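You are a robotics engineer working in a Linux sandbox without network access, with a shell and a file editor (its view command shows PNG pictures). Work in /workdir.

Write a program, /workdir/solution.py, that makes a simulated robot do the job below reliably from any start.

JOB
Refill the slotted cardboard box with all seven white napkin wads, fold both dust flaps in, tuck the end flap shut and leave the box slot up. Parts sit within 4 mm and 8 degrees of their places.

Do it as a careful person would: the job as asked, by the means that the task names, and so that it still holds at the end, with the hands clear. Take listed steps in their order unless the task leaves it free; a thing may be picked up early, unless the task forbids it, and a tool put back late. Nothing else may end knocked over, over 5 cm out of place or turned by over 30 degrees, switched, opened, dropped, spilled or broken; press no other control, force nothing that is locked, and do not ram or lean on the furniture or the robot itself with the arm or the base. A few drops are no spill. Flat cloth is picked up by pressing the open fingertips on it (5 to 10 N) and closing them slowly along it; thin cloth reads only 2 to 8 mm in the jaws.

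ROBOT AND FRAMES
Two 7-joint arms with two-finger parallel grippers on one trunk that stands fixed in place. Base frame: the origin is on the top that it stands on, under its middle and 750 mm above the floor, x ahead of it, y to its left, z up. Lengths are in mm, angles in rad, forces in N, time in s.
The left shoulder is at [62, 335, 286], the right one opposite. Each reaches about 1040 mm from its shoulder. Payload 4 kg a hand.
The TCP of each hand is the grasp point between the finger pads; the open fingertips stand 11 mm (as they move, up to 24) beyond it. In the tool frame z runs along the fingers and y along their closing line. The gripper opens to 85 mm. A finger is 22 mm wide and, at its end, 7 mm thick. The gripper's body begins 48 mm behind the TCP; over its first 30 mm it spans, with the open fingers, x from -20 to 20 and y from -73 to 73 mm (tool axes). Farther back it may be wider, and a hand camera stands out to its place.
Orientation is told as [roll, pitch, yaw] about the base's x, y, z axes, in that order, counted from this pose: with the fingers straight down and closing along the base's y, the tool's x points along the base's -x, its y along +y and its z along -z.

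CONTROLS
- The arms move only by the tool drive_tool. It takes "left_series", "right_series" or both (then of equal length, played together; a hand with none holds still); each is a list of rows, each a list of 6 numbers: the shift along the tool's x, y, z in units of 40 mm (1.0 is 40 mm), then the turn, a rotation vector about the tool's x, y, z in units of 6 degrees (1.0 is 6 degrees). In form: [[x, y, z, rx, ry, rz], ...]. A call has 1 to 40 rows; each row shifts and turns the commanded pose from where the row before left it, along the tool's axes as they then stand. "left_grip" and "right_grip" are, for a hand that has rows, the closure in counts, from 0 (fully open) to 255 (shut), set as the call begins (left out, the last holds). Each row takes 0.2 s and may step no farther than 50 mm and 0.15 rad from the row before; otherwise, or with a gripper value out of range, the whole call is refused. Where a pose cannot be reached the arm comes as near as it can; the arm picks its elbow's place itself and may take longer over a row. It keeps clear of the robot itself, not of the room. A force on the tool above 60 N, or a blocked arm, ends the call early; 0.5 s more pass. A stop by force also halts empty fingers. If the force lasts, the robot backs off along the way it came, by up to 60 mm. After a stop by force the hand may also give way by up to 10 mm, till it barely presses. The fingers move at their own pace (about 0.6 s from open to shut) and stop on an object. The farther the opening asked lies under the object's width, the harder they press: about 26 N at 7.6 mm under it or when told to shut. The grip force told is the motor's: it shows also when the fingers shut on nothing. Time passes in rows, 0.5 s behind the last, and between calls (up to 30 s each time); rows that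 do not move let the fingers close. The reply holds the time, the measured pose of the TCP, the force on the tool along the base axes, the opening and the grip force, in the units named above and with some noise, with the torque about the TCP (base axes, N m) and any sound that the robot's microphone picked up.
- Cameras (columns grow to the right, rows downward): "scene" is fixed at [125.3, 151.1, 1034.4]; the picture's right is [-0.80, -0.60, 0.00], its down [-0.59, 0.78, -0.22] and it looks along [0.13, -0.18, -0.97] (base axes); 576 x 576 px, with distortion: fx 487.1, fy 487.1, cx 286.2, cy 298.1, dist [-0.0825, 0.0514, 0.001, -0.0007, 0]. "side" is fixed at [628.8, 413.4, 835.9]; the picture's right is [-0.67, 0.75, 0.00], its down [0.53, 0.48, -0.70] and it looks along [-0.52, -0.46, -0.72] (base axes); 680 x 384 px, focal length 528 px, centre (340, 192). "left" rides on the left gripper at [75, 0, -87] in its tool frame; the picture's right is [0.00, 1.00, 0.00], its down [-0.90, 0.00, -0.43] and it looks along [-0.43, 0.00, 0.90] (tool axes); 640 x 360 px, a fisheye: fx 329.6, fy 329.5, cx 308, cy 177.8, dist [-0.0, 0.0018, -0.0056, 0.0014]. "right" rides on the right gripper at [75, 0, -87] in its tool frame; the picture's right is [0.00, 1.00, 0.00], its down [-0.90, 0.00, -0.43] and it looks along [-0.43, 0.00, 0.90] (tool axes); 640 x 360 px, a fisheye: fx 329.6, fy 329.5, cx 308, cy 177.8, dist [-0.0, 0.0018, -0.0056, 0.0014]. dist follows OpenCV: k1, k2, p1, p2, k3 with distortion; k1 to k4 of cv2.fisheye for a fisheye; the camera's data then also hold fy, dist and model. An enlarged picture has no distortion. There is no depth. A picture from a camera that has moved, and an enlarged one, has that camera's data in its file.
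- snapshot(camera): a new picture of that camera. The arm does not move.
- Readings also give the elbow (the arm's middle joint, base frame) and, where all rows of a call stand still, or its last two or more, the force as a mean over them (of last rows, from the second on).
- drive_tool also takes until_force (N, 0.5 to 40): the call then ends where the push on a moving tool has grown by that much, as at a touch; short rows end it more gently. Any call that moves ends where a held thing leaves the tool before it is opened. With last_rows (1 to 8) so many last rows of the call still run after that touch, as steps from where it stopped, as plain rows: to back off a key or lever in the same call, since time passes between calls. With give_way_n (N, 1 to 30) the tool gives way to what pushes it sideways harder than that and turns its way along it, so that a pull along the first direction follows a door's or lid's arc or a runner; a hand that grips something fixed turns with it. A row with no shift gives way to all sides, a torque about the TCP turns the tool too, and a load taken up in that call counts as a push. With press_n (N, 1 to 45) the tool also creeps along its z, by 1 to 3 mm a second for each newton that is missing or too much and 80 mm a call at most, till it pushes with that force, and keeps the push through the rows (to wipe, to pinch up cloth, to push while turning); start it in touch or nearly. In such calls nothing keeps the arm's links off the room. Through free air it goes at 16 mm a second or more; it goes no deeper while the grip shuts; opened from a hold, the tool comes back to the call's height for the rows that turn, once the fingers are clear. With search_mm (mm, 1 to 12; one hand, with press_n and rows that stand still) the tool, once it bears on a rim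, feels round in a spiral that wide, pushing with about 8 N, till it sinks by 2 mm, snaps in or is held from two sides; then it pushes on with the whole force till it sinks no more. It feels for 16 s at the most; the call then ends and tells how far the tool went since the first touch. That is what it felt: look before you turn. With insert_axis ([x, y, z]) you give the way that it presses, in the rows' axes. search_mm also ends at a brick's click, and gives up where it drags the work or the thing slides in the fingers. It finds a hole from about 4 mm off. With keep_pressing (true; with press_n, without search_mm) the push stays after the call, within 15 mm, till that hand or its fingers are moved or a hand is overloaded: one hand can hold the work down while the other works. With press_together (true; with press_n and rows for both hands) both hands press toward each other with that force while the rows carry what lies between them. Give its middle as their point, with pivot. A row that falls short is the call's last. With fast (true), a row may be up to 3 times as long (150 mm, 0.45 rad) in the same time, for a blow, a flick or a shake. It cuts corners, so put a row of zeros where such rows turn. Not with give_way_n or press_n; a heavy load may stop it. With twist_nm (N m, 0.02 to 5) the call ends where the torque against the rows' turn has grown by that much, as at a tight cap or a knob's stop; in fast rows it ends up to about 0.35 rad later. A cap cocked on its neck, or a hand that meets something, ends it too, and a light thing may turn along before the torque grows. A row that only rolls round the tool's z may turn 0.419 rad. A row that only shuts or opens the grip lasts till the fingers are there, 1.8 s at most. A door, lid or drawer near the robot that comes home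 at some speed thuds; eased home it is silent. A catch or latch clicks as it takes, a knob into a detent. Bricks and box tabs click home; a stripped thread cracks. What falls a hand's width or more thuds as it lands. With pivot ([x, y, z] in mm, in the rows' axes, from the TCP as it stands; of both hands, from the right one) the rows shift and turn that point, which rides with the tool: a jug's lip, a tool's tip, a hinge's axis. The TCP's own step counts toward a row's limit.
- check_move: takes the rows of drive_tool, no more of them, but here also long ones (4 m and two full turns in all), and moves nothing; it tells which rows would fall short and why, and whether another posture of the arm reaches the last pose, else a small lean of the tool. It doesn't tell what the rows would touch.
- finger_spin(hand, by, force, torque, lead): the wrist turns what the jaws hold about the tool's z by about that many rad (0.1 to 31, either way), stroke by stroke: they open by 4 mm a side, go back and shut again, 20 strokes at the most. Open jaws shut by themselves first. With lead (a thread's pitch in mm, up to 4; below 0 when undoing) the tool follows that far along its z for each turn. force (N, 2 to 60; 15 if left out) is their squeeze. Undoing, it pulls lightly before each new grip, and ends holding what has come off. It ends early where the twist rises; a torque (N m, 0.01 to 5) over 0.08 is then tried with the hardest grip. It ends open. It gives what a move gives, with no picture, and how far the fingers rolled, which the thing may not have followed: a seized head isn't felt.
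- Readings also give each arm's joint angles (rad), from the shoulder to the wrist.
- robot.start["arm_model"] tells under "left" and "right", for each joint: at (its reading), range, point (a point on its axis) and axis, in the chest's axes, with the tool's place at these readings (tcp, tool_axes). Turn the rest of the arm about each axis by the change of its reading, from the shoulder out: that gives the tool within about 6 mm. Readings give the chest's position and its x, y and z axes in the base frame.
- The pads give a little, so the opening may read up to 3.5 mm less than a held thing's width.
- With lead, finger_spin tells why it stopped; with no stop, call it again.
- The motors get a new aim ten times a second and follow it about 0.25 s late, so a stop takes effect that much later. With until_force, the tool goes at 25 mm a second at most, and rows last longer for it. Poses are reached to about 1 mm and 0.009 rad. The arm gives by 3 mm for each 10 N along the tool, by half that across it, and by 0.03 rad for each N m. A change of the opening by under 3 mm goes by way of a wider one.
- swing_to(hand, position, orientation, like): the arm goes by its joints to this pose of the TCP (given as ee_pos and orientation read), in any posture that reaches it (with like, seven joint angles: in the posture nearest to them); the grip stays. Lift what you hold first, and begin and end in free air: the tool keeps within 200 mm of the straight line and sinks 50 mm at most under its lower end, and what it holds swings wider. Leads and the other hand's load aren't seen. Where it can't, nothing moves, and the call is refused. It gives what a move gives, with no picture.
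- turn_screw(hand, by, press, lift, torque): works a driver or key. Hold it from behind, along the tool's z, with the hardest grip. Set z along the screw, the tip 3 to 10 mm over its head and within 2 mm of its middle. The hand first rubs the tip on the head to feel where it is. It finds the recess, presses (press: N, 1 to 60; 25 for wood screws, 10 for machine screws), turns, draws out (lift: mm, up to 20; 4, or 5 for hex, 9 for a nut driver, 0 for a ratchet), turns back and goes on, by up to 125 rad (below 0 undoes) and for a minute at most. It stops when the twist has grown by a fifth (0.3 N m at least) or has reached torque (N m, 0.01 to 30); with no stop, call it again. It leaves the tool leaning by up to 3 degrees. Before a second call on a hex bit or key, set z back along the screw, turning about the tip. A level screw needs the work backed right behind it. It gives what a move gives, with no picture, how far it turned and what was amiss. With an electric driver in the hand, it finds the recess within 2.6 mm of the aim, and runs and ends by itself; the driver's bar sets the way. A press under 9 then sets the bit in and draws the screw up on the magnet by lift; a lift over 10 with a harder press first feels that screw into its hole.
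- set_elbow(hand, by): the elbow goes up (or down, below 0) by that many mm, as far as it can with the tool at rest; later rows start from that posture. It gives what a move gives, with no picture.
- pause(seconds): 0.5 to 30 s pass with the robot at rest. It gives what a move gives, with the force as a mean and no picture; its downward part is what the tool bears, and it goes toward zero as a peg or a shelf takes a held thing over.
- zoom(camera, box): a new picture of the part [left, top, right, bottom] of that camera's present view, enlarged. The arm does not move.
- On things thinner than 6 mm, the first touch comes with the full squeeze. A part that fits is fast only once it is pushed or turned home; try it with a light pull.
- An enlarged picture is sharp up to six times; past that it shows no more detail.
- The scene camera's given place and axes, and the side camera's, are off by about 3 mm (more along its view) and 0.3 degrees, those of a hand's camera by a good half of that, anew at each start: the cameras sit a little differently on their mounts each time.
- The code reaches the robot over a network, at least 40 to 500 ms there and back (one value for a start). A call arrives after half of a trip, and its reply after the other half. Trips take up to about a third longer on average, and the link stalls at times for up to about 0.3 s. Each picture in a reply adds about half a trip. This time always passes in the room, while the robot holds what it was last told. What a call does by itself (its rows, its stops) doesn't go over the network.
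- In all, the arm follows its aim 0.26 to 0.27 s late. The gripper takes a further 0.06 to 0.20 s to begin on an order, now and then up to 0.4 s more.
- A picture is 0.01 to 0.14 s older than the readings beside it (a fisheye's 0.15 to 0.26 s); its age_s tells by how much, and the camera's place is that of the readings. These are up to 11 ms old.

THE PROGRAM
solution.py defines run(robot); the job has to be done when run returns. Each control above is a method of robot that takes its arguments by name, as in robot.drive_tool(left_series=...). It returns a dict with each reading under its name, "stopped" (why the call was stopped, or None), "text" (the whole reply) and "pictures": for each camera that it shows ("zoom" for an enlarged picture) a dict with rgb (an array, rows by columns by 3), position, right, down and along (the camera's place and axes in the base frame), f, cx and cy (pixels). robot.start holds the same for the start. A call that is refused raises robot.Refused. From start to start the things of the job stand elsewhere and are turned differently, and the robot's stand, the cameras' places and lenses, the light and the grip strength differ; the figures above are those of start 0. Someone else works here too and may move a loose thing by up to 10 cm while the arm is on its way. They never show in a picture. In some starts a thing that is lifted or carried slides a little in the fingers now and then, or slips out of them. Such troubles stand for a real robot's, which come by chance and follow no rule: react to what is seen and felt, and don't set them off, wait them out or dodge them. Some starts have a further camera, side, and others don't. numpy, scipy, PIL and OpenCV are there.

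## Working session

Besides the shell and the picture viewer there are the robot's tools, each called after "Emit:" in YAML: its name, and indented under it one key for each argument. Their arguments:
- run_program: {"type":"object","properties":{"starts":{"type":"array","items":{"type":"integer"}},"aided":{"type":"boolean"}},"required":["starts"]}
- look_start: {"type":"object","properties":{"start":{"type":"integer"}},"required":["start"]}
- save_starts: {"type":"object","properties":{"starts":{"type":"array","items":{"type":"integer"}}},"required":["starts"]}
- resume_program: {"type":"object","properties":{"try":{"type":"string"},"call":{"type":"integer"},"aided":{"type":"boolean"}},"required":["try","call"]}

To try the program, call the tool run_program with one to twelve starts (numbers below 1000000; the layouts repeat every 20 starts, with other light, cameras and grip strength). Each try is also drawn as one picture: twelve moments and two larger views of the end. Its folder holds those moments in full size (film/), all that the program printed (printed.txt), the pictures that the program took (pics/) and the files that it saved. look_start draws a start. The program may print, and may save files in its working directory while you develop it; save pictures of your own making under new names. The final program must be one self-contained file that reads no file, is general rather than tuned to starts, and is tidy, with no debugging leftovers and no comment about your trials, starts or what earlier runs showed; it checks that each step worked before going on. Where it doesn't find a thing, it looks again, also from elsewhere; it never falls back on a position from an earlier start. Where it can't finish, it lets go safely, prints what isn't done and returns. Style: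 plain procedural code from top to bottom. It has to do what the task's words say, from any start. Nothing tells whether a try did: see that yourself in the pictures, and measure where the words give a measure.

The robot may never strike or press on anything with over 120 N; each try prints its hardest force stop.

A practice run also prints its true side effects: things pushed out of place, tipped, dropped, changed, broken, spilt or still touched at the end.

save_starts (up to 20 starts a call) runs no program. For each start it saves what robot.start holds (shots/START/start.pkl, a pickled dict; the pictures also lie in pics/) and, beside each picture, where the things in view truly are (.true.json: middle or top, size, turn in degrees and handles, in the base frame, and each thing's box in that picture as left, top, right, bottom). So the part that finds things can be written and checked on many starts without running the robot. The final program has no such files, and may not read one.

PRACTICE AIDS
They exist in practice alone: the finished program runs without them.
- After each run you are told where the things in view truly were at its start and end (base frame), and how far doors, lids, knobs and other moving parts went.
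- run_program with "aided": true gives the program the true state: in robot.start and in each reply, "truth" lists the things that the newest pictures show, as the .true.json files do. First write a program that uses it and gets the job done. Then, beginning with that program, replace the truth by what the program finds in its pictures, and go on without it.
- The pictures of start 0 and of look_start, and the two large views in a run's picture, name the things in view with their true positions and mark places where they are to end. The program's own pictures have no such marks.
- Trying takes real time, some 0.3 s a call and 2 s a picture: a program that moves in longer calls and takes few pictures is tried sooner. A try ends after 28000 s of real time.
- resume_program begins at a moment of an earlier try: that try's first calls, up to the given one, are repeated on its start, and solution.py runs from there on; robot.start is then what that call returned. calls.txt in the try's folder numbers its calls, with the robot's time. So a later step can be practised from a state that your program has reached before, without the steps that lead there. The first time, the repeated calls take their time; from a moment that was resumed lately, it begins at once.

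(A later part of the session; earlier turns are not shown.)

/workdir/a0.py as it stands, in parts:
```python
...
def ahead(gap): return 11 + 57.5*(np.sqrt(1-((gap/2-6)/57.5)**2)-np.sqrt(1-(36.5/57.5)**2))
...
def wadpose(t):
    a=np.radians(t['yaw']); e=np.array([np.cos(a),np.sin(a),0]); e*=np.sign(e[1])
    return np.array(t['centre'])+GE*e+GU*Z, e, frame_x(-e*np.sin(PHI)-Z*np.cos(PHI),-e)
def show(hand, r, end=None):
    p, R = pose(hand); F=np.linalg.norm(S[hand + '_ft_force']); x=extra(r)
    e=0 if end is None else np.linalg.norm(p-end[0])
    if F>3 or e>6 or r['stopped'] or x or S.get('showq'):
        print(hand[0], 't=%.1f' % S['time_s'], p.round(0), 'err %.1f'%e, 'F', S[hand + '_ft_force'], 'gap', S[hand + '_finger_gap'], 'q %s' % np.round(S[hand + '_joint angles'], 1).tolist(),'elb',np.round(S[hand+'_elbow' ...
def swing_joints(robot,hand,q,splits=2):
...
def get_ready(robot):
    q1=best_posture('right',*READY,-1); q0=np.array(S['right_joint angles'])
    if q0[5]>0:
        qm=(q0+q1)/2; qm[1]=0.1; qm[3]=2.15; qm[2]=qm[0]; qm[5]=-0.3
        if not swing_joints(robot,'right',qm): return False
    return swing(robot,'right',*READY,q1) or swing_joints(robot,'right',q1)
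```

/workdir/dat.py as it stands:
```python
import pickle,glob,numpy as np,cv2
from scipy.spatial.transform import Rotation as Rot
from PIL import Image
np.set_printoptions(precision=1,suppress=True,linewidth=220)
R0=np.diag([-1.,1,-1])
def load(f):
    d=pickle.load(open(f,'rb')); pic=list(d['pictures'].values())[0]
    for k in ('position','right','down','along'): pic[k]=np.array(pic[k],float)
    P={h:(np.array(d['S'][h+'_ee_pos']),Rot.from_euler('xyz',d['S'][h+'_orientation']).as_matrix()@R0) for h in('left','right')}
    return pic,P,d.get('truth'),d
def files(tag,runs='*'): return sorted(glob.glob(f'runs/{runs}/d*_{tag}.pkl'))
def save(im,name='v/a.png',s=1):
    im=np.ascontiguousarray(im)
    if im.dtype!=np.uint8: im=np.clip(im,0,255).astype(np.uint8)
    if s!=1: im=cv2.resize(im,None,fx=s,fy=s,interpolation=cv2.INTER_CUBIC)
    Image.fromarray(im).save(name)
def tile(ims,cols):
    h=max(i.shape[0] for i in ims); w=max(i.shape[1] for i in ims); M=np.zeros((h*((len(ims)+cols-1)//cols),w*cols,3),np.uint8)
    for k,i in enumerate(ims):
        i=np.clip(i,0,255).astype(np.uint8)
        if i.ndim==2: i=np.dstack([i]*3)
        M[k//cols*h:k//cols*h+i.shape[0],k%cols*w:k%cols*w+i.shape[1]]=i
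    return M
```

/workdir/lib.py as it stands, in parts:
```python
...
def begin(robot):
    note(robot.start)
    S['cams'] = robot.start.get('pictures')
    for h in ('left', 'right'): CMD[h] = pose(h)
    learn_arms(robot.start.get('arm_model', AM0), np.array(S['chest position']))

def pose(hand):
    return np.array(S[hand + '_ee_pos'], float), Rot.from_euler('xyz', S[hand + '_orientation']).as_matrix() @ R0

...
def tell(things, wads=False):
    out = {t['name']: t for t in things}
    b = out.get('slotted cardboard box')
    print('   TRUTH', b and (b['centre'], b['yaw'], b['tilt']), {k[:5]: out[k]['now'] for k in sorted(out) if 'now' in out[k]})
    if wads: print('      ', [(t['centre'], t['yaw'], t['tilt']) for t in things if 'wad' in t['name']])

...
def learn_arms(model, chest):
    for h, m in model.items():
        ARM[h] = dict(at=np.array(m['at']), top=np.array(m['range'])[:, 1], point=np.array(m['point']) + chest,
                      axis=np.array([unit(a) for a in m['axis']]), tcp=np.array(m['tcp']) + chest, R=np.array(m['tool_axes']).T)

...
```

```bash
cd /workdir && cat > main.py <<'EOF'
"""Refill the slotted box with seven napkin wads, fold the dust flaps in and tuck the end flap shut.

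The left hand pinches the box between its slot and its closed end and holds it mouth up. The right
hand takes the wads from their rack and lets them slide in, then works the flaps. Last, the left
hand sets the box down where it stood.

Poses are 4 x 4 matrices in mm. The box's frame lies in the middle of the end flap's hinge side,
with x out of the mouth and z toward the slot. A wad's frame lies in its middle, with x along its
long side toward the hand, y along its short side toward the hand and z across its thickness.
"""
import cv2
import numpy as np
from scipy.optimize import least_squares
from scipy.spatial.transform import Rotation

X, Y, Z = np.eye(3)
NOW = {}    # the newest readings
BOX = {}    # what is known of the box: its home, its pose in the left hand, the marks on its top


class Trouble(Exception):
    """A step that could not be done."""


# ---------------------------------------------------------------- geometry

def unit(vector):
    return np.array(vector, float) / np.linalg.norm(vector)


def span(low, high, step):
    return np.arange(low, high + step / 2, step)


def shift(x, y, z):
    pose = np.eye(4)
    pose[:3, 3] = x, y, z
    return pose


def turn(axis, degrees):
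    pose = np.eye(4)
    pose[:3, :3] = Rotation.from_rotvec(np.multiply(axis, degrees), degrees=True).as_matrix()
    return pose


def frame(position, z, x):
    """The pose with this z axis and, as nearly as can be, this x axis."""
    z, y = unit(z), unit(np.cross(z, x))
    pose = shift(*position)
    pose[:3, :3] = np.column_stack([np.cross(y, z), y, z])
    return pose


def apply(pose, points):
    return np.asarray(points, float) @ pose[:3, :3].T + pose[:3, 3]


def inverse(pose):
    return np.linalg.inv(pose)


def near(one, other, mm, degrees):
    change = inverse(one) @ other
    angle = np.degrees(Rotation.from_matrix(change[:3, :3]).magnitude())
    return np.linalg.norm(change[:3, 3]) < mm and angle < degrees


def outline(*sides):
    """Points along each side (from, to, the way in which it gets brighter), with that way."""
    steps = (np.arange(12)[:, None] + 0.5) / 12
    return np.array([np.hstack([np.add(start, steps * np.subtract(end, start)), np.tile(way, (12, 1))])
                     for start, end, way in sides])


# ---------------------------------------------------------------- the things and the hands

WAD_COUNT = 7
BOX_LENGTH, BOX_WIDTH, BOX_HEIGHT = 178, 128, 82
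SLOT_START, SLOT_END, SLOT_HALF = -40.5, -129.5, 17.3
FLAP_LENGTH = 77.5
WAD_TOP = 114       # height of a wad's upper edge in the rack

BOX_OUTLINE = outline(((-45, -18.5, 82), (-125, -18.5, 82), Y), ((-45, 16, 82), (-125, 16, 82), -Y),
                      ((SLOT_END, -13, 82), (SLOT_END, 13, 82), X), ((SLOT_START, -13, 82), (SLOT_START, 13, 82), -X),
                      ((1, -50, 82), (1, 0, 82), X), ((1, 0, 82), (1, 50, 82), X))
WAD_EDGE = outline(((-70, 53, -4), (0, 53, -4), Z), ((0, 53, -4), (70, 53, -4), Z),
                   ((-70, 53, 4), (0, 53, 4), -Z), ((0, 53, 4), (70, 53, 4), -Z),
                   ((74, 53, -2), (74, 53, 2), -X), ((-74, 53, -2), (-74, 53, 2), X))

FINGERS_DOWN = frame((0, 0, 0), -Z, -X)
BOX_GRIP = frame((-154, 0, 90), -Z, -Y)                                 # the left hand in the box's frame
BOX_HELD = shift(330, 290, 85) @ turn(Z, -127) @ turn(Y, -50) @ shift(154, 0, -89)
WAD_GRIP = shift(58, 42, 0) @ turn(Z, -35) @ frame((0, 0, 0), -Y, -X)   # the right hand in a wad's frame
READY = shift(330, -220, 300) @ turn(X, -35) @ frame((0, 0, 0), -Z, -Y)
READY_JOINTS = np.array([0.27, 0.33, -0.72, 1.76, -2.62, -1.69, 0.46])


# ---------------------------------------------------------------- moving

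def tool(hand):
    pose = shift(*NOW[hand + '_ee_pos']) @ FINGERS_DOWN
    pose[:3, :3] = Rotation.from_euler('xyz', NOW[hand + '_orientation']).as_matrix() @ pose[:3, :3]
    return pose


def opening(hand):
    return NOW[hand + '_finger_gap']


def move(robot, hand, poses, gap=None, step=40, swivel=0.13, rest=1, **options):
    """Go through the poses in straight lines; tell whether the hand got there unhindered."""
    rows, here = [], tool(hand)
    for pose in poses:
        change = inverse(here) @ pose
        spin = Rotation.from_matrix(change[:3, :3]).as_rotvec()
        count = int(max(np.linalg.norm(change[:3, 3]) / step, np.linalg.norm(spin) / swivel)) + 1
        for k in range(count):
            way = Rotation.from_rotvec(-spin * k / count).apply(change[:3, 3])
            rows.append([*(way / count / 40).tolist(), *(np.degrees(spin) / count / 6).tolist()])
        here = pose
    rows += [[0.0] * 6] * rest
    if gap is not None:
        options[hand + '_grip'] = round(255 * (1 - gap / 85))
    for first in range(0, len(rows), 40):
        NOW.update(robot.drive_tool(**{hand + '_series': rows[first:first + 40]}, **options))
        if NOW['stopped']:
            return False
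    return near(tool(hand), here, 12, 5)


def must_move(robot, hand, poses, **options):
    if not move(robot, hand, poses, **options):
        raise Trouble(f'the {hand} arm was held up')


def set_fingers(robot, hand, gap):
    move(robot, hand, [], gap=gap, rest=4)
    return opening(hand)


def pose_at(robot, joints):
    """Where the right tool is at these joint angles."""
    arm = robot.start['arm_model']['right']
    pose = shift(*robot.start['chest position'])
    for angle, at, point, axis in zip(joints, arm['at'], np.array(arm['point']), arm['axis']):
        pose = pose @ shift(*point) @ turn(unit(axis), np.degrees(angle - at)) @ shift(*-point)
    return pose @ frame(arm['tcp'], arm['tool_axes'][2], arm['tool_axes'][0])


def swing(robot, joints, pose=None, splits=2):
    """Swing the right arm to a posture, in halves where the whole swing is refused."""
    pose = pose_at(robot, joints) if pose is None else pose
    angles = Rotation.from_matrix(pose[:3, :3] @ FINGERS_DOWN[:3, :3]).as_euler('xyz')
    try:
        NOW.update(robot.swing_to(hand='right', position=pose[:3, 3].tolist(), orientation=angles.tolist(),
                                  like=joints.tolist()))
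    except robot.Refused:
        if splits == 0:
            raise Trouble('the right arm cannot take up its posture')
        swing(robot, (joints + NOW['right_joint angles']) / 2, None, splits - 1)
        swing(robot, joints, pose, splits - 1)


def get_ready(robot):
    """Bring the right arm above the rack, in the posture from which it also reaches the box's mouth."""
    joints = np.array(NOW['right_joint angles'])
    if joints[5] > 0:
        folded = (joints + READY_JOINTS) / 2
        folded[[1, 2, 3, 5]] = 0.1, folded[0], 2.15, -0.3
        swing(robot, folded)
    swing(robot, READY_JOINTS, READY)


# ---------------------------------------------------------------- seeing

def look(robot, camera):
    return robot.snapshot(camera=camera)['pictures'][camera]


def look_around(robot, hand):
    return [look(robot, camera) for camera in ('scene', 'side', hand) if camera in robot.start['pictures']]


def pixels(picture, points):
    offset = np.asarray(points, float) - picture['position']
    x, y, z = offset @ picture['right'], offset @ picture['down'], offset @ picture['along']
    if picture.get('model') == 'fisheye':
        radius = np.hypot(x, y) + 1e-9
        angle = np.arctan2(radius, z)
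        gain = angle * np.polyval([*picture['dist'][::-1], 1], angle ** 2) / radius
        u, v = x * gain, y * gain
    else:
        k1, k2, p1, p2, k3 = picture.get('dist', [0] * 5)
        x, y = x / np.maximum(z, 1), y / np.maximum(z, 1)
        square = x * x + y * y
        gain = np.polyval([k3, k2, k1, 1], square)
        u = x * gain + 2 * p1 * x * y + p2 * (square + 2 * x * x)
        v = y * gain + 2 * p2 * x * y + p1 * (square + 2 * y * y)
    return np.stack([picture['cx'] + picture['f'] * u, picture['cy'] + picture.get('fy', picture['f']) * v], -1)


def brightness(picture, channel, blur=0.6):
    return cv2.GaussianBlur(np.log(picture['rgb'][..., channel].astype('f4') + 25), (0, 0), blur)


def sample(picture, image, points):
    """The image's values at a grid of points in space; nan where they lie outside of it."""
    places = np.clip(pixels(picture, points), -9, 9999).astype('f4')
    return cv2.remap(image, places[..., 0], places[..., 1], cv2.INTER_LINEAR, borderValue=(np.nan,) * 4)


def grid(xs, ys, z):
    return np.stack(np.meshgrid(xs, ys, [z], indexing='ij'), -1)[:, :, 0]


def fit_outline(picture, image, sides, pose, axis, reach, sweep):
    """Slide the pose across one of its axes, and turn it about that, till the sides lie on edges.

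    Gives the pose found and the contrast along each side.
    """
    middle = sides[..., :3].mean((0, 1))
    across = np.delete(np.eye(3), axis.argmax(), 0)
    best, width, count = np.zeros(3), np.array([reach, reach, sweep], float), 9
    while width[0] > 0.3:
        trials = best + width * np.stack(np.meshgrid(*[np.linspace(-1, 1, count)] * 3), -1).reshape(-1, 3)
        offsets = np.clip(width[0] / 2, 1.2, 6) * np.array([[-1], [-0.4], [0.4], [1]])
        probes = (sides[..., None, :3] + offsets * sides[..., None, 3:] - middle).reshape(-1, 3)
        turns = Rotation.from_rotvec(trials[:, 2:] * axis, degrees=True).as_matrix()
        points = probes @ turns.transpose(0, 2, 1) + (middle + trials[:, :2] @ across)[:, None]
        seen = sample(picture, image, apply(pose, points)).reshape(len(trials), len(sides), -1, 4)
        contrast = np.nan_to_num(seen[..., 2:].mean(-1) - seen[..., :2].mean(-1))
        winner = np.tanh(contrast).mean((1, 2)).argmax()
        best, width, count = trials[winner], width * 0.4, 5
    found = pose @ shift(*middle + best[:2] @ across) @ turn(axis, best[2]) @ shift(*-middle)
    return found, np.median(contrast[winner], axis=1)


def spot_box(picture):
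    """The best match (score, pose) for a dark top with a light slot and a white flap at one end."""
    x, y = np.moveaxis(grid(span(-189, 21, 3), span(-75, 75, 3), 0), -1, 0)[:2]
    model = np.full(x.shape, 0.3, 'f4')
    model[(x < 0) & (x > -BOX_LENGTH) & (abs(y) < BOX_WIDTH / 2)] = 0
    model[(x < SLOT_START) & (x > SLOT_END) & (abs(y) < SLOT_HALF)] = 0.7
    model[(x > 0) & (abs(y) < 55)] = 1
    image, points = brightness(picture, 0), grid(span(-330, 330, 3), span(-330, 330, 3), BOX_HEIGHT)
    best = (0, None)
    for heading in span(-150, -40, 5):
        area = shift(260, 60, 0) @ turn(Z, heading)
        view = sample(picture, image, apply(area, points))
        in_view = cv2.matchTemplate(np.isfinite(view).astype('f4'), np.ones_like(model), cv2.TM_CCORR) / model.size
        score = cv2.matchTemplate(np.nan_to_num(view - image.mean()), model, cv2.TM_CCOEFF_NORMED) * (in_view > 0.85)
        i, j = np.unravel_index(score.argmax(), score.shape)
        if score[i, j] > best[0]:
            best = (score[i, j], area @ shift(points[i, j, 0] - x[0, 0], points[i, j, 1] - y[0, 0], 0))
    return best


def measure_box(picture, guess):
    """The pose of the box on the table, seen from close above; None if it is not near the guess."""
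    box, contrast = fit_outline(picture, brightness(picture, 0), BOX_OUTLINE, guess, Z, 18, 8)
    return box if min(contrast[:4]) > 0.08 and contrast[:4].mean() > 0.22 else None


def top_view(picture, box):
    points = grid(span(-BOX_LENGTH - 20, 20, 0.5), span(-BOX_WIDTH / 2 - 20, BOX_WIDTH / 2 + 20, 0.5), BOX_HEIGHT)
    return points, sample(picture, brightness(picture, 1) - brightness(picture, 1, 5), apply(box, points))


def learn_marks(picture, box):
    """Patches of the print on the box's top that the left camera sees past the fingers."""
    points, view = top_view(picture, box)
    x, y = points[..., 0], points[..., 1]
    free = (x < -6) & (x > 6 - BOX_LENGTH) & (y > -BOX_WIDTH / 2 - 1)
    free &= (y < -SLOT_HALF - 5) | (x < SLOT_END - 8) & (y < BOX_WIDTH / 2 - 6)
    free = free.astype('u1') & cv2.erode(np.isfinite(view).astype('u1'), np.ones((31, 31)))
    corners = cv2.goodFeaturesToTrack(np.nan_to_num(view), 60, 0.01, 10, mask=free, blockSize=11)
    return [(i, j, view[i - 12:i + 13, j - 12:j + 13]) for j, i in corners[:, 0].astype(int)]


def track_box(picture, box, marks):
    """The pose of the held box that brings its marks to where they are seen; None if they are not."""
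    for reach in (26, 6):
        points, view = top_view(picture, box)
        view = np.nan_to_num(view)
        known, found = [], []
        for i, j, patch in marks:
            window = view[i - 12 - reach:i + 13 + reach, j - 12 - reach:j + 13 + reach]
            score = cv2.matchTemplate(window, patch, cv2.TM_CCOEFF_NORMED)
            score = cv2.resize(score, None, fx=5, fy=5, interpolation=cv2.INTER_LANCZOS4)
            if score.max() > 0.8:
                offset = (np.array(np.unravel_index(score.argmax(), score.shape)) - 2) / 5 - reach
                known.append(points[i, j])
                found.append(points[i, j] + np.append(offset / 2, 0))
        if len(known) < 8:
            return None
        seen = pixels(picture, apply(box, found))

        def slid(by):
            return box @ BOX_GRIP @ shift(*by[:3]) @ turn(by[3:], 1) @ inverse(BOX_GRIP)

        def misfit(by):
            return np.append(pixels(picture, apply(slid(by), known)) - seen, 0.05 * by)

        box = slid(least_squares(misfit, np.zeros(6), loss='soft_l1', f_scale=0.5).x)
    return box


def spot_wads(picture):
    """White bars at the height of a standing wad's upper edge, as (score, pose), best first."""
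    image, points = brightness(picture, 2), grid(span(-330, 330, 2), span(-330, 330, 2), WAD_TOP)
    white, bars = np.percentile(image, 97), []
    for heading in span(45, 135, 3):
        area = shift(300, -180, 0) @ turn(Z, heading)
        middle = cv2.blur(np.nan_to_num(sample(picture, image, apply(area, points))), (3, 1))
        darker, lighter = np.sort([np.roll(middle, 4, 1), np.roll(middle, -4, 1)], axis=0)
        ridge = 2 * np.clip(middle - lighter, -0.1, 0.15) + 0.5 * np.clip(middle - darker, 0, 0.6)
        score = cv2.blur(ridge * np.clip(1 + 1.5 * (middle - white), 0, 1) * (darker > 1), (1, 73))
        peaks = (score > 0.2) & (score == cv2.dilate(score, np.ones((41, 9))))
        bars += [(s, area @ shift(*p) @ turn(X, 90) @ shift(0, -53, 0)) for s, p in zip(score[peaks], points[peaks])]
    wads = []
    for score, wad in sorted(bars, key=lambda bar: -bar[0]):
        x, y = wad[:2, 3]
        if 60 < x < 560 and -430 < y < 200 and not any(same_wad(wad, other) for _, other in wads):
            wads.append((score, wad))
    return wads


def same_wad(one, other):
    along, _, across = abs(apply(inverse(other), one[:3, 3]))
    return along < 140 and across < 25


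def wad_row(bars):
    """Of the bars, those that stand in the strongest row of parallel ones, the farthest first."""
    rows = [[(score, wad) for score, wad in bars
             if wad[:3, 0] @ first[:3, 0] > 0.99 and abs(apply(inverse(first), wad[:3, 3])[0]) < 25
             and np.linalg.norm(wad[:3, 3] - first[:3, 3]) < 280 and score > 0.27]
            for _, first in bars]
    row = max(rows, key=lambda row: sum(score - 0.25 for score, _ in row), default=[])
    return sorted((wad for _, wad in row), key=lambda wad: -wad[0, 3])


def measure_wad(picture, guess):
    """The pose of a standing wad, seen from close above; None if there is none near the guess."""
    wad, contrast = fit_outline(picture, brightness(picture, 2), WAD_EDGE, guess, Y, 16, 6)
    return wad if min(contrast[:4]) > 0.05 and contrast[:4].mean() > 0.15 and contrast[4] > 0.05 else None


# ---------------------------------------------------------------- holding the box

def find_box(robot):
    """Leave the left hand just above its grip on the box and give the box's pose."""
    lookouts = [shift(400, 150, 300) @ turn(Y, 25), shift(400, 20, 300) @ turn(Y, 25), shift(450, 280, 300)]
    pictures = look_around(robot, 'left')
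    for lookout in lookouts * 2:
        score, box = max((spot_box(picture) for picture in pictures), key=lambda found: found[0])
        above = False
        for _ in range(5 * (score > 0.5)):
            height = 45 if above else 115
            must_move(robot, 'left', [box @ shift(0, 0 if above else 20, height) @ BOX_GRIP], gap=70, rest=2)
            guess, box = box, measure_box(look(robot, 'left'), box)
            if box is None:
                break
            if above and near(box, guess, 3, 1.5):
                return box
            above = True
        must_move(robot, 'left', [shift(0, 0, max(0, 200 - tool('left')[2, 3])) @ tool('left'), lookout @ FINGERS_DOWN])
        pictures = look_around(robot, 'left')
    raise Trouble('the box was not found')


def grip_box(robot):
    """Pinch the box between its slot and its closed end."""
    for _ in range(4):
        box = find_box(robot)
        grip = box @ BOX_GRIP
        if move(robot, 'left', [shift(0, 0, 30) @ grip, grip], step=5, until_force=6):
            if 42 < set_fingers(robot, 'left', 0) < 53:
                hand = tool('left')
                box = frame(hand[:3, 3] * [1, 1, 0], Z, -hand[:3, 1]) @ shift(BOX_LENGTH - opening('left') / 2, 0, 0)
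                BOX.setdefault('home', box)
                BOX['marks'] = learn_marks(look(robot, 'left'), box)
                BOX['in hand'] = inverse(hand) @ box
                return
        set_fingers(robot, 'left', 70)
        must_move(robot, 'left', [shift(0, 0, 110) @ grip], step=20)
    raise Trouble('the box could not be gripped')


def held_box(robot):
    """Look how the box sits in the left hand and give its pose; None if it is not held."""
    if 'in hand' in BOX and opening('left') > 38:
        box = track_box(look(robot, 'left'), tool('left') @ BOX['in hand'], BOX['marks'])
        if box is not None:
            BOX['in hand'] = inverse(tool('left')) @ box
        return tool('left') @ BOX['in hand']
    return None


def carry_box(robot, boxes, **options):
    return move(robot, 'left', [box @ inverse(BOX['in hand']) for box in boxes], **options)


BOX_ON_THE_WAY = shift(330, 280, 30) @ turn(Z, -127) @ shift(154, 0, 0)


def raise_box(robot):
    """Grip the box and hold it mouth up."""
    grip_box(robot)
    box = tool('left') @ BOX['in hand']
    carry_box(robot, [box @ shift(-20, 0, 8), box @ shift(-45, 0, 30), BOX_ON_THE_WAY, BOX_HELD],
              step=20, swivel=0.08, rest=2)


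def set_box_down(robot):
    home = BOX['home']
    carry_box(robot, [BOX_ON_THE_WAY, home @ shift(0, 0, 30), home @ shift(0, 0, 10)], step=20, swivel=0.08, rest=2)
    held_box(robot)
    carry_box(robot, [home @ shift(0, 0, 8), home @ shift(0, 0, -1)], step=2, until_force=8)
    set_fingers(robot, 'left', 66)
    del BOX['in hand']
    must_move(robot, 'left', [shift(0, 0, 50) @ tool('left'), home @ shift(0, 20, 115) @ BOX_GRIP], step=20, rest=2)


# ---------------------------------------------------------------- filling

def find_wad(robot, wads):
    """Leave the right hand above the next standing wad and give its pose. Keeps the list of wads up to date."""
    lookouts = [shift(0, 90, 30), shift(-110, 0, 30), shift(110, 0, 30), shift(0, -80, 30)]
    misses = []
    for _ in range(14):
        if not wads:
            if not lookouts:
                break
            must_move(robot, 'right', [lookouts.pop(0) @ READY], gap=0, rest=2)
            rows = [wad_row([bar for bar in spot_wads(picture) if not any(same_wad(bar[1], miss) for miss in misses)])
                    for picture in look_around(robot, 'right')]
            wads[:] = max(rows, key=len)
            continue
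        guess = wads[0]
        hover = guess @ shift(10, 75, 0) @ WAD_GRIP
        must_move(robot, 'right', [shift(0, 0, 40) @ hover] * (not near(hover, tool('right'), 100, 30)) + [hover], gap=24, rest=2)
        picture = look(robot, 'right')
        wad = measure_wad(picture, guess)
        if wad is None:
            misses.append(guess)
            wads[:] = wad_row([bar for bar in spot_wads(picture) if not any(same_wad(bar[1], miss) for miss in misses)])
        elif abs(apply(inverse(guess), wad[:3, 3])[2]) < 5 and near(wad, guess, 12, 3):
            del wads[0]
            wads[:] = [wad @ inverse(guess) @ other for other in wads]
            return wad
        else:
            wads[:] = [wad @ inverse(guess) @ other for other in wads]
    raise Trouble('no further wad was found standing in the rack')


def take_wad(robot, wads):
    """Pinch the next wad by its upper corner and lift it out of the rack."""
    for _ in range(4):
        get_ready(robot)
        grip = find_wad(robot, wads) @ WAD_GRIP
        must_move(robot, 'right', [grip @ shift(0, 0, -52)], step=20, rest=0)
        if move(robot, 'right', [grip], step=5, until_force=5) and 4 < set_fingers(robot, 'right', 0) < 12:
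            if move(robot, 'right', [shift(0, 0, 130) @ grip], step=15) and opening('right') > 4:
                return
        set_fingers(robot, 'right', 24)
        must_move(robot, 'right', [shift(0, 0, 70) @ tool('right'), READY], step=20)
        wads.clear()
    raise Trouble('a wad could not be taken')


def entering(distance):
    """A wad's pose in the box's frame with its leading edge this far before the mouth."""
    return shift(0, 0, 70) @ turn(Y, -10) @ shift(74 + distance, 0, 0)


SHOWN = shift(9, 0, 96)


def put_wad_in(robot):
    box = held_box(robot)
    grip = WAD_GRIP
    between = box @ entering(120) @ grip
    between[:3, 3] = 290, -120, 380
    must_move(robot, 'right', [between, box @ shift(150, 0, 15) @ SHOWN @ grip, box @ shift(70, 0, 5) @ SHOWN @ grip, box @ SHOWN @ grip], rest=2)
    look(robot, 'left')
    must_move(robot, 'right', [box @ shift(100, 0, 0) @ SHOWN @ grip, box @ entering(20) @ grip], step=30)
    if not move(robot, 'right', [box @ entering(-62) @ grip], step=5, until_force=4):
        raise Trouble('a wad caught on the mouth')
    set_fingers(robot, 'right', 20)
    look(robot, 'right')
    must_move(robot, 'right', [box @ entering(18) @ grip, box @ entering(98) @ grip, shift(0, 60, 0) @ between, READY])


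# ---------------------------------------------------------------- shutting

def fingertips(gap):
    """How far the fingertips stand beyond the tool's centre point at this opening."""
    return np.sqrt(57.5 ** 2 - (gap / 2 - 6) ** 2) - 33.4


def fold_dust_flaps(robot):
    """Sweep each dust flap in with the shut fingers, then press both flat with the open ones."""
    box = held_box(robot)

    def tips(x, y, z, gap=0):
        return box @ shift(x, y, z) @ turn(Y, -40) @ frame((fingertips(gap), 0, 0), -X, Z)

    must_move(robot, 'right', [tips(120, 60, 150)], gap=0)
    look(robot, 'right')
    for side in (1, -1):
        must_move(robot, 'right', [tips(60, 95 * side, 110), tips(22, 95 * side, 55)], step=15)
        must_move(robot, 'right', [tips(22, 62 * side, 55), tips(16, 45 * side, 55), tips(7, 38 * side, 55)], step=4)
        must_move(robot, 'right', [tips(25, 30 * side, 70), tips(60, 0, 110)], step=10)
    look(robot, 'right')
    must_move(robot, 'right', [tips(45, 0, 95, 80)], gap=80, rest=3)
    must_move(robot, 'right', [tips(15, 0, 58, 80)], step=6, rest=0)
    must_move(robot, 'right', [tips(8, 0, 58, 80)], step=2, rest=4)
    must_move(robot, 'right', [tips(15, 0, 66, 80)], step=2, rest=0)
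    must_move(robot, 'right', [tips(45, 0, 120, 80), tips(110, 0, 130, 80)], step=10)
    look(robot, 'right')


def tuck_end_flap(robot):
    """Swing the end flap up with one fingertip on its tab, which bends the tab in under the top; push it home."""
    box = held_box(robot)

    def finger(point, back=0):
        return box @ shift(*point) @ turn(Y, -22) @ frame((fingertips(20) + back, 0, -10), -X, Y)

    def on_tab(flap, tab, out, deep):
        return apply(shift(0, 0, 2) @ turn(Y, flap) @ shift(0, 0, FLAP_LENGTH - deep) @ turn(Y, tab), (-out, 0, 0))

    way = [on_tab(*step) for step in [(44, 45, 10, 0), (43, 20, 10, 0), (41, 0, 10, 0), (34, -10, 10, 2), (26, -20, 10, 4.5),
                                      (18, -20, 10, 6.5), (11, -20, 9.5, 6.5), (7.5, -20, 8.5, 6.5)]]
    must_move(robot, 'right', [finger(way[0], 40)], gap=20, rest=2)
    must_move(robot, 'right', [finger(way[0], 6)], step=6, rest=2)
    move(robot, 'right', [finger(point) for point in way], step=2, rest=2)
    raised = way[-1] + 9 * Z
    move(robot, 'right', [finger(raised)], step=2)
    move(robot, 'right', [finger(raised - 9 * X)], step=2, rest=3)
    must_move(robot, 'right', [finger(raised, 40)], step=8, rest=2)
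    look(robot, 'right')
    away = finger(raised, 100)
    must_move(robot, 'right', [away, frame((300, -150, 380), away[:3, 2], away[:3, 0])])


# ---------------------------------------------------------------- the job

def run(robot):
    NOW.update(robot.start)
    wads = max((wad_row(spot_wads(picture)) for picture in robot.start['pictures'].values()), key=len)
    raise_box(robot)
    for _ in range(WAD_COUNT):
        take_wad(robot, wads)
        put_wad_in(robot)
    fold_dust_flaps(robot)
    tuck_end_flap(robot)
    set_box_down(robot)
    look(robot, 'left')
EOF
cat > spy.py <<'EOF'

# ======================= development harness =======================
import pickle, sys, builtins, traceback
np.set_printoptions(precision=1, suppress=True, linewidth=250)
def log(*a):
    with open('log.txt', 'a') as f: builtins.print('%3.0f' % NOW.get('time_s', 0), *a, file=f)
def print(*a): builtins.print(*a); log('PRINT', *a)
TR = {}; CNT = [0]
def _who():
    names = [f.name for f in traceback.extract_stack() if f.name in globals() and not f.name.startswith('_') and f.name not in ('move', 'must_move', 'look', 'run', 'look_around', 'swing', 'carry_box')]
    return names[-1] if names else 'run'
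class _Spy:
    def __init__(s, r): s.r = r; s.start = r.start; s.Refused = r.Refused; TR['T'] = r.start.get('truth')
    def __getattr__(s, name):
        def call(**kw):
            CNT[0] += 1
            try: r = getattr(s.r, name)(**kw)
            except s.r.Refused as e:
                CNT[0] -= 1; log('REFUSED', name, str(e)[:150]); raise
            if r.get('truth'): TR['T'] = r['truth']
            if name in ('snapshot', 'zoom'):
                d = {k: v for k, v in r.items() if k != 'text'}; d['S'] = {k: v for k, v in NOW.items() if k.startswith(('left_', 'right_', 'time'))}
                d['BOX'] = {k: v for k, v in BOX.items() if k != 'marks'}
                pickle.dump(d, open('d%03d_%s_%s.pkl' % (CNT[0], _who(), kw['camera']), 'wb'))
            else:
                h = kw.get('hand') or ('left' if 'left_series' in kw else 'right')
                x = ' | '.join(l[:110] for l in r['text'].split('\n') if not l.startswith(('left_', 'right_', 'chest', 'time_s', 'truth', 'stopped')) and 'joints allow' not in l)
                F = np.array(r[h + '_ft_force'])
                if x or r['stopped'] or np.linalg.norm(F) > 3.5 or TR.get('all'):
                    log('#%d' % CNT[0], _who(), h[0], np.array(r[h + '_ee_pos']).round(), 'F', F, 'gap', r[h + '_finger_gap'], np.array(r[h + '_joint angles']) if TR.get('all') or x and 'heard' not in x else '', (r['stopped'] or '')[:110], x)
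            return r
        return call
def _things(word): return [t for t in TR.get('T') or [] if word in t['name']]
def _flaps(): return ' '.join('%s %.0f' % (t['name'][:2], t['now']) for t in sorted(TR.get('T') or [], key=lambda t: t['name']) if 'now' in t)
def _boxerr(b):
    t, h = _things('slotted'), _things('end flap')
    return '' if not t else 'c %s hinge %s' % (apply(inverse(b), t[0]['centre']) - [-89, 0, 41], apply(inverse(b), h[0]['pivot']) - [0, 0, 2] if h else '')
def _waderr(w):
    ts = _things('wad')
    if not ts: return ''
    t = min(ts, key=lambda t: np.linalg.norm(t['centre'] - w[:3, 3]))
    return 'err %s yaw %.1f' % (apply(inverse(w), t['centre']), (t['yaw'] - np.degrees(np.arctan2(w[1, 0], w[0, 0])) + 90) % 180 - 90)
def _wrap(name, tell):
    if name not in globals(): return
    f = globals()[name]
    def g(*a, **k):
        r = f(*a, **k); s = tell(r, *a)
        if s is not None: log('#%d' % CNT[0], name, s)
        return r
    globals()[name] = g
def _fo(r, *a): TR['c'] = r[1] * 10
_wrap('fit_outline', _fo)
_wrap('measure_box', lambda r, *a: '%s %s' % ('None' if r is None else _boxerr(r), TR['c']))
_wrap('measure_wad', lambda r, *a: '%s %s' % ('None' if r is None else '%s %s' % (r[:2, 3].round(), _waderr(r)), TR['c']))
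def _tb(r, pic, box, marks):
    if r is None: return 'None'
    D = inverse(box) @ r; rot = Rotation.from_matrix(D[:3, :3]).as_rotvec(degrees=True)
    if np.linalg.norm(D[:3, 3]) > 1.5 or _who() != 'xx' and any(f.name in ('tuck_end_flap', 'fold_dust_flaps', 'set_box_down') for f in traceback.extract_stack()) or 'first' not in TR:
        TR['first'] = 1
        return 'moved %s %s %s gap %s %s %s' % (D[:3, 3], rot, _boxerr(r), opening('left'), NOW['left_grasp_force'], _flaps())
_wrap('track_box', _tb)
_wrap('measure_held_wad', lambda r, *a: '%s %s' % ('None' if r is None else 'off %s %.1f %s' % ((inverse(a[1]) @ r)[:2, 3], np.degrees((inverse(a[1]) @ r)[1, 0]), _waderr(r)), TR['c']))
_wrap('tuck_end_flap', lambda r, *a: '%s %s' % (r, _flaps()))
_wrap('fold_dust_flaps', lambda r, *a: '%s %s' % (r, _flaps()))
_run = run
def run(robot):
    try: (globals().get('experiment') or _run)(_Spy(robot))
    except Exception: log(traceback.format_exc()[-700:])
    log('END', _flaps())
EOF
cat > x1.py <<'EOF'
def experiment(robot):
    global WAD_GRIP
    NOW.update(robot.start); TR['all']=1
    wads = max((wad_row(spot_wads(picture)) for picture in robot.start['pictures'].values()), key=len)
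    log(len(wads))
    raise_box(robot)
    take_wad(robot, wads)
    box = held_box(robot); grip=WAD_GRIP
    between = box @ entering(120) @ grip
    between[:3, 3] = 290, -120, 380
    must_move(robot, 'right', [between, box @ shift(150, 0, 15) @ SHOWN @ grip, box @ shift(70, 0, 5) @ SHOWN @ grip], rest=2)
    for s in [shift(0,0,0),shift(0,-36,0)@turn(Z,9),shift(0,-70,0),shift(0,-80,0)@turn(Z,9),shift(-15,20,0),shift(-15,45,0)]:
        must_move(robot,'right',[box@SHOWN@s@grip],rest=2); look(robot,'left')
    must_move(robot, 'right', [box @ shift(100, 0, 0) @ SHOWN @ grip, box @ entering(20) @ grip], step=30)
    move(robot, 'right', [box @ entering(-62) @ grip], step=5, until_force=4)
    look(robot,'right'); look(robot,'left')
    set_fingers(robot, 'right', 20)
    look(robot, 'right'); look(robot,'left')
EOF
cat > mk.sh <<'EOF'
#!/bin/bash
cat main.py spy.py "$@" > solution.py
EOF
./mk.sh x1.py; python3 - <<'EOF'
import sys; sys.path.insert(0,'.')
from main import *
import lib
exec(open('a0.py').read().split('def run')[0],lib.__dict__)
np.set_printoptions(precision=2,suppress=True)
print(BOX_HELD,lib.A,lib.W,lib.N,lib.MO,sep='\n'); print(READY[:3,:3]-lib.READY[1]); print(BOX_HELD@BOX_GRIP,lib.frame(-lib.N,-lib.A))
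p,e,R=lib.wadpose({'centre':[0,0,0],'yaw':90}); print(turn(Z,90)@turn(X,90)@WAD_GRIP,p,R,fingertips(0),lib.ahead(0),fingertips(80),lib.ahead(80))
import pickle
for s in (0,3,9):
    d=pickle.load(open(f'shots/{s}/start.pkl','rb'))
    class Rb: start=d
    NOW.update(d); print(pose_at(Rb,np.array(d['right_joint angles']))-tool('right'), pose_at(Rb,READY_JOINTS)-READY)
    print([ (k,len(wad_row(spot_wads(p))),round(float(spot_box(p)[0]),2)) for k,p in d['pictures'].items()])
EOF
```

```text
[[ -0.39   0.8    0.46 229.4 ]
 [ -0.51  -0.6    0.61 156.49]
 [  0.77   0.     0.64 145.76]
 [  0.     0.     0.     1.  ]]
[-0.39 -0.51  0.77]
[ 0.8 -0.6  0. ]
[0.46 0.61 0.64]
[229.7  156.27 145.76]
[[ 0.  0.  0.]
 [ 0.  0.  0.]
 [-0.  0.  0.]]
[[ -0.8    0.39  -0.46 330.46]
 [  0.6    0.51  -0.61 290.61]
 [  0.    -0.77  -0.64  85.64]
 [  0.     0.     0.     1.  ]] [[-0.8   0.39 -0.46]
 [ 0.6   0.51 -0.61]
 [-0.   -0.77 -0.64]]
[[-0.   -1.    0.    0.  ]
 [-0.82  0.   -0.57 58.  ]
 [ 0.57 -0.   -0.82 42.  ]
 [ 0.    0.    0.    1.  ]] [ 0. 58. 42.] [[-0.   -1.   -0.  ]
 [-0.82  0.   -0.57]
 [ 0.57  0.   -0.82]] 23.78609970963224 23.756379926586114 12.970788218446323 12.94106843540019
[[ 0.   -0.    0.    0.06]
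 [-0.   -0.    0.    0.42]
 [-0.    0.    0.    0.12]
 [ 0.    0.    0.    0.  ]] [[-0.    0.   -0.   -7.19]
 [ 0.    0.   -0.   -7.03]
 [ 0.    0.    0.    2.49]
 [ 0.    0.    0.    0.  ]]
[('scene', 7, 0.67), ('right', 1, 0.39), ('left', 0, 0.29), ('side', 7, 0.72)]
[[ 0.    0.    0.    0.37]
 [ 0.   -0.    0.   -0.17]
 [-0.    0.    0.    0.19]
 [ 0.    0.    0.    0.  ]] [[-0.    0.   -0.   -6.98]
 [ 0.    0.   -0.   -6.94]
 [ 0.    0.    0.    2.61]
 [ 0.    0.    0.    0.  ]]
[('scene', 7, 0.79), ('right', 5, 0.42), ('left', 6, 0.45), ('side', 6, 0.71)]
[[ 0.    0.    0.   -0.71]
 [ 0.   -0.   -0.   -0.48]
 [-0.   -0.    0.    0.06]
 [ 0.    0.    0.    0.  ]] [[-0.    0.   -0.   -7.48]
 [ 0.    0.   -0.   -6.55]
 [ 0.    0.    0.    2.69]
 [ 0.    0.    0.    0.  ]]
[('scene', 7, 0.78), ('right', 5, 0.3), ('left', 3, 0.51), ('side', 7, 0.7)]
```

Emit:
run_program:
  starts: [0,3]
  aided: true

```text
start 0: the program ran to its end; ended at 64 s after 42 calls; force stops 0; side effects: napkin box is still touched; picture: runs/016_start0/film.png
truly, at the start (base frame, mm): slotted cardboard box middle [180.0, 81.0, 41.0], turned 88.0 degrees; white napkin wad middle [388.0, -145.0, 61.0], turned 92.0 degrees; white napkin wad middle [346.0, -147.0, 61.0], turned 92.0 degrees; white napkin wad middle [304.0, -148.0, 61.0], turned 92.0 degrees; white napkin wad middle [262.0, -149.0, 61.0], turned 92.0 degrees; white napkin wad middle [220.0, -156.0, 61.0], turned 91.0 degrees; white napkin wad middle [178.0, -153.0, 61.0], turned 92.0 degrees; white napkin wad middle [136.0, -152.0, 61.0], turned 92.0 degrees; wooden peg rack middle [262.0, -149.0, 28.0], turned 92.0 degrees; front dust flap middle [244.0, -27.0, 39.0], turned to 111.6 degrees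 (shut 0.0, open 120.0); tuck tab middle [175.0, -77.0, 47.0], turned to 41.9 degrees (shut 0.0, open 80.0)
truly, at the end (base frame, mm): slotted cardboard box middle [283.0, 227.0, 104.0], turned 53.0 degrees; white napkin wad middle [277.0, 208.0, 72.0], turned -127.0 degrees; white napkin wad middle [346.0, -146.0, 61.0], turned 92.0 degrees; white napkin wad middle [304.0, -148.0, 61.0], turned 92.0 degrees; white napkin wad middle [262.0, -149.0, 61.0], turned 92.0 degrees; white napkin wad middle [220.0, -156.0, 61.0], turned 91.0 degrees; white napkin wad middle [178.0, -155.0, 61.0], turned 92.0 degrees; white napkin wad middle [136.0, -153.0, 61.0], turned 92.0 degrees; tuck tab middle [213.0, 134.0, 225.0], turned to 45.4 degrees (shut 0.0, open 80.0); front dust flap middle [288.0, 136.0, 185.0], turned to 82.1 degrees (shut 0.0, open 120.0); box end flap middle [220.0, 143.0, 184.0], turned to 74.9 degrees (shut 0.0, open 90.0); rear dust flap middle [195.0, 206.0, 185.0], turned to 81.7 degrees (shut 0.0, open 120.0); wooden peg rack middle [262.0, -149.0, 28.0], turned 92.0 degrees; artificial rose bunch middle [-157.0, 195.0, 129.0], turned 90.0 degrees
truly, parts that move: front dust flap turns from 0 (shut) to 120 (open) degrees: 111.6 at the start, 81.8 to 111.7 on the way, 82.1 at the end; tuck tab turns from 0 (shut) to 80 (open) degrees: 41.9 at the start, 13.3 to 45.5 on the way, 45.4 at the end; rear dust flap turns from 0 (shut) to 120 (open) degrees: 111.7 at the start, 81.7 to 111.8 on the way, 81.7 at the end; box end flap turns from 0 (shut) to 90 (open) degrees: 60.5 at the start, 60.5 to 75.2 on the way, 74.9 at the end

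start 3: the program ran to its end; ended at 63 s after 40 calls; force stops 0; side effects: napkin box is still touched; picture: runs/016_start3/film.png
truly, at the start (base frame, mm): slotted cardboard box middle [230.0, 80.0, 41.0], turned 88.0 degrees; white napkin wad middle [455.0, -184.0, 61.0], turned 87.0 degrees; white napkin wad middle [413.0, -181.0, 61.0], turned 87.0 degrees; white napkin wad middle [371.0, -179.0, 61.0], turned 87.0 degrees; white napkin wad middle [329.0, -177.0, 61.0], turned 87.0 degrees; white napkin wad middle [287.0, -175.0, 61.0], turned 87.0 degrees; white napkin wad middle [245.0, -173.0, 61.0], turned 87.0 degrees; white napkin wad middle [204.0, -170.0, 61.0], turned 87.0 degrees; front dust flap middle [293.0, -28.0, 39.0], turned to 111.0 degrees (shut 0.0, open 120.0); wooden peg rack middle [329.0, -177.0, 28.0], turned 87.0 degrees; tuck tab middle [224.0, -79.0, 46.0], turned to 45.0 degrees (shut 0.0, open 80.0); box end flap middle [225.0, -44.0, 20.0], turned to 61.4 degrees (shut 0.0, open 90.0); rear dust flap middle [159.0, -23.0, 39.0], turned to 111.1 degrees (shut 0.0, open 120.0)
truly, at the end (base frame, mm): slotted cardboard box middle [285.0, 227.0, 104.0], turned 53.0 degrees; white napkin wad middle [281.0, 207.0, 71.0], turned -127.0 degrees; white napkin wad middle [414.0, -181.0, 61.0], turned 87.0 degrees; white napkin wad middle [372.0, -179.0, 61.0], turned 87.0 degrees; white napkin wad middle [330.0, -177.0, 61.0], turned 87.0 degrees; white napkin wad middle [288.0, -175.0, 61.0], turned 87.0 degrees; white napkin wad middle [246.0, -173.0, 61.0], turned 87.0 degrees; white napkin wad middle [204.0, -171.0, 61.0], turned 87.0 degrees; front dust flap middle [290.0, 137.0, 184.0], turned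 to 81.7 degrees (shut 0.0, open 120.0); tuck tab middle [215.0, 134.0, 224.0], turned to 45.5 degrees (shut 0.0, open 80.0); box end flap middle [222.0, 144.0, 183.0], turned to 75.0 degrees (shut 0.0, open 90.0); rear dust flap middle [196.0, 208.0, 184.0], turned to 87.2 degrees (shut 0.0, open 120.0); artificial rose bunch middle [-106.0, 195.0, 129.0], turned 90.0 degrees; wooden peg rack middle [330.0, -177.0, 28.0], turned 87.0 degrees; marker pen middle [83.0, 653.0, 9.0], turned 70.0 degrees
truly, parts that move: front dust flap turns from 0 (shut) to 120 (open) degrees: 111 at the start, 81.7 to 111 on the way, 81.7 at the end; tuck tab turns from 0 (shut) to 80 (open) degrees: 45 at the start, 19.4 to 45.7 on the way, 45.5 at the end; box end flap turns from 0 (shut) to 90 (open) degrees: 61.4 at the start, 61.4 to 75 on the way, 75 at the end; rear dust flap turns from 0 (shut) to 120 (open) degrees: 111.1 at the start, 87.1 to 111.1 on the way, 87.2 at the end
```

```bash
cd /workdir && cut -c1-200 runs/016_start0/log.txt; grep -E "measure|track" runs/016_start3/log.txt; python3 -c "
from dat import *
ims=[]
for s in (0,3):
  fs=sorted(glob.glob('runs/016_start%d/d*_experiment_*.pkl'%s))
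  ims+=[load(f)[0]['rgb'] for f in (fs[:6] if s==0 else fs[:3])]
fs=sorted(glob.glob('runs/016_start0/d*_experiment_*.pkl'))
ims+=[load(f)[0]['rgb'] for f in (fs[6],fs[8],fs[9])]
save(tile(ims,3))
"
```

```text
  0 7
  0 #4 find_box l [200. 145. 206.] F [0.3 0.7 0.4] gap 70.5 [ 0.3 -0.  -0.6  2.3 -0.   0.9  2.4]  
  5 #5 measure_box c [-1.1 -0.1 -0. ] hinge [-0.   0.2 -0. ] [7.5 6.6 9.1 5.3 6.3 5.1]
  5 #6 find_box l [183. 145. 135.] F [-0.8  0.5 -0.1] gap 70.5 [ 0.5  0.1 -0.5  2.4  0.1  0.6  2. ]  
  7 #7 measure_box c [-0.8 -0.7 -0. ] hinge [ 0.2 -0.5 -0. ] [7.1 6.7 9.  5.5 6.4 5. ]
  7 #8 grip_box l [183. 145.  90.] F [0.3 0.  0.5] gap 70.5 [ 0.6  0.3 -0.4  2.5  0.3  0.4  1.8]  
 10 #9 set_fingers l [183. 146.  90.] F [ 0.   0.1 -0.3] gap 48.1 [ 0.6  0.3 -0.4  2.5  0.3  0.4  1.8]  
 11 #11 raise_box l [331. 289.  86.] F [-0.3 -0.6 -0.4] gap 48.1 [-1.1  1.7 -1.7  1.9  0.8  1.6  2.9]  
 17 #12 get_ready r [ 604. -409.  358.] F [0.  0.5 0.9] gap 85.1 [-0.2  0.1 -0.2  2.2 -1.  -0.3  1.4]  
 23 #13 get_ready r [ 330. -220.  300.] F [-0.3 -1.   0.7] gap 85.1 [ 0.3  0.3 -0.7  1.7 -2.6 -1.7  0.5]  
 28 #14 find_wad r [381. -82. 177.] F [-0.7  0.1  0.2] gap 23.5 [ 0.6  0.8 -0.6  1.5 -2.5 -1.6  0.3]  
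 31 #15 measure_wad [ 389. -146.] err [ 0.7  0.  -1.3] yaw 0.2 [4.5 7.9 3.6 3.1 8.2 4.8]
 31 #16 find_wad r [388. -77. 178.] F [-0.4 -0.2 -0.6] gap 23.5 [ 0.6  0.8 -0.6  1.4 -2.5 -1.7  0.3]  
 32 #17 measure_wad [ 389. -145.] err [ 0.5  0.  -1.3] yaw 0.2 [4.8 8.6 3.8 3.2 9.1 5. ]
 32 #18 take_wad r [385. -59. 146.] F [-0.3 -0.1 -0.5] gap 23.5 [ 0.6  0.9 -0.6  1.4 -2.5 -1.6  0.2]  
 33 #19 take_wad r [387. -86. 103.] F [-0.1 -0.8  0.3] gap 23.5 [ 0.6  0.9 -0.6  1.5 -2.4 -1.5  0.2]  
 36 #20 set_fingers r [386. -86. 103.] F [-1.1  0.  -0.2] gap 8.3 [ 0.6  0.9 -0.6  1.5 -2.4 -1.5  0.2]  
 38 #21 take_wad r [386. -87. 232.] F [-0.4  0.4 -0.6] gap 8.3 [ 0.6  0.7 -0.6  1.4 -2.5 -1.8  0.3]  
 40 #22 track_box moved [0.4 0.4 0.2] [-0.  -0.   0.2] c [-0.3 -1.1 -0.1] hinge [ 0.9 -1.  -0.1] gap 48.1 25.6 bo 62 fr 111 re 111 tu 44
 40 #23 experiment r [257. 119. 317.] F [ 0.2 -0.3 -0.4] gap 8.3 [-0.2  1.2 -1.8  1.9 -2.5 -0.6  1.4]  
 47 #24 experiment r [281. 154. 257.] F [ 0.7  0.2 -0.2] gap 8.3 [-0.1  1.3 -1.6  1.9 -2.4 -0.6  1.5]  
 48 #26 experiment r [263. 176. 253.] F [-0.2  0.6  0.7] gap 8.3 [-0.1  1.5 -1.7  1.8 -2.4 -0.6  1.6]  
 50 #28 experiment r [225. 198. 259.] F [-0.4  0.7  0.6] gap 8.3 [-0.   1.2 -1.6  1.9 -2.4 -0.4  1.3]  
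 51 #30 experiment r [227. 202. 253.] F [ 0.8 -0.6  1.6] gap 8.3 [ 0.   1.5 -1.7  1.8 -2.4 -0.5  1.5]  
 53 #32 experiment r [302. 150. 250.] F [-0.1  0.   0. ] gap 8.3 [-0.2  1.4 -1.7  1.8 -2.4 -0.6  1.5]  
 54 #34 experiment r [323. 136. 247.] F [ 0.3  0.8 -0.5] gap 8.3 [-0.2  1.4 -1.7  1.8 -2.4 -0.7  1.6]  
 56 #36 experiment r [249. 111. 321.] F [ 0.3  0.  -0.4] gap 8.3 [-0.2  1.2 -1.8  1.9 -2.6 -0.7  1.3]  
 58 #37 experiment r [275. 146. 252.] F [ 0.2 -0.2 -0.9] gap 8.3 [-0.1  1.3 -1.6  1.8 -2.5 -0.7  1.4]  
 62 #40 set_fingers r [275. 146. 252.] F [0.6 0.7 0.5] gap 20.5 [-0.1  1.3 -1.6  1.8 -2.5 -0.7  1.4]  
 64 END bo 75 fr 82 re 82 tu 45
  4 #5 measure_box c [0.6 0.3 0. ] hinge [0.6 0.5 0. ] [4.3 4.9 4.3 3.6 7.2 5. ]
  6 #7 measure_box c [ 0.2 -0.6 -0. ] hinge [ 0.3 -0.3 -0. ] [4.7 4.7 3.3 2.4 4.8 3.4]
 31 #15 measure_wad [ 456. -184.] err [ 0.4  0.  -1.2] yaw -0.2 [4.  8.8 3.6 2.5 7.7 2.2]
 39 #20 track_box moved [-0.3  0.4 -0.1] [ 0.  0. -0.] c [ 0.7 -0.3  0.6] hinge [ 0.7 -0.2  1.2] gap 48.1 34.6 bo 62 fr 110 re 110 tu 45
```

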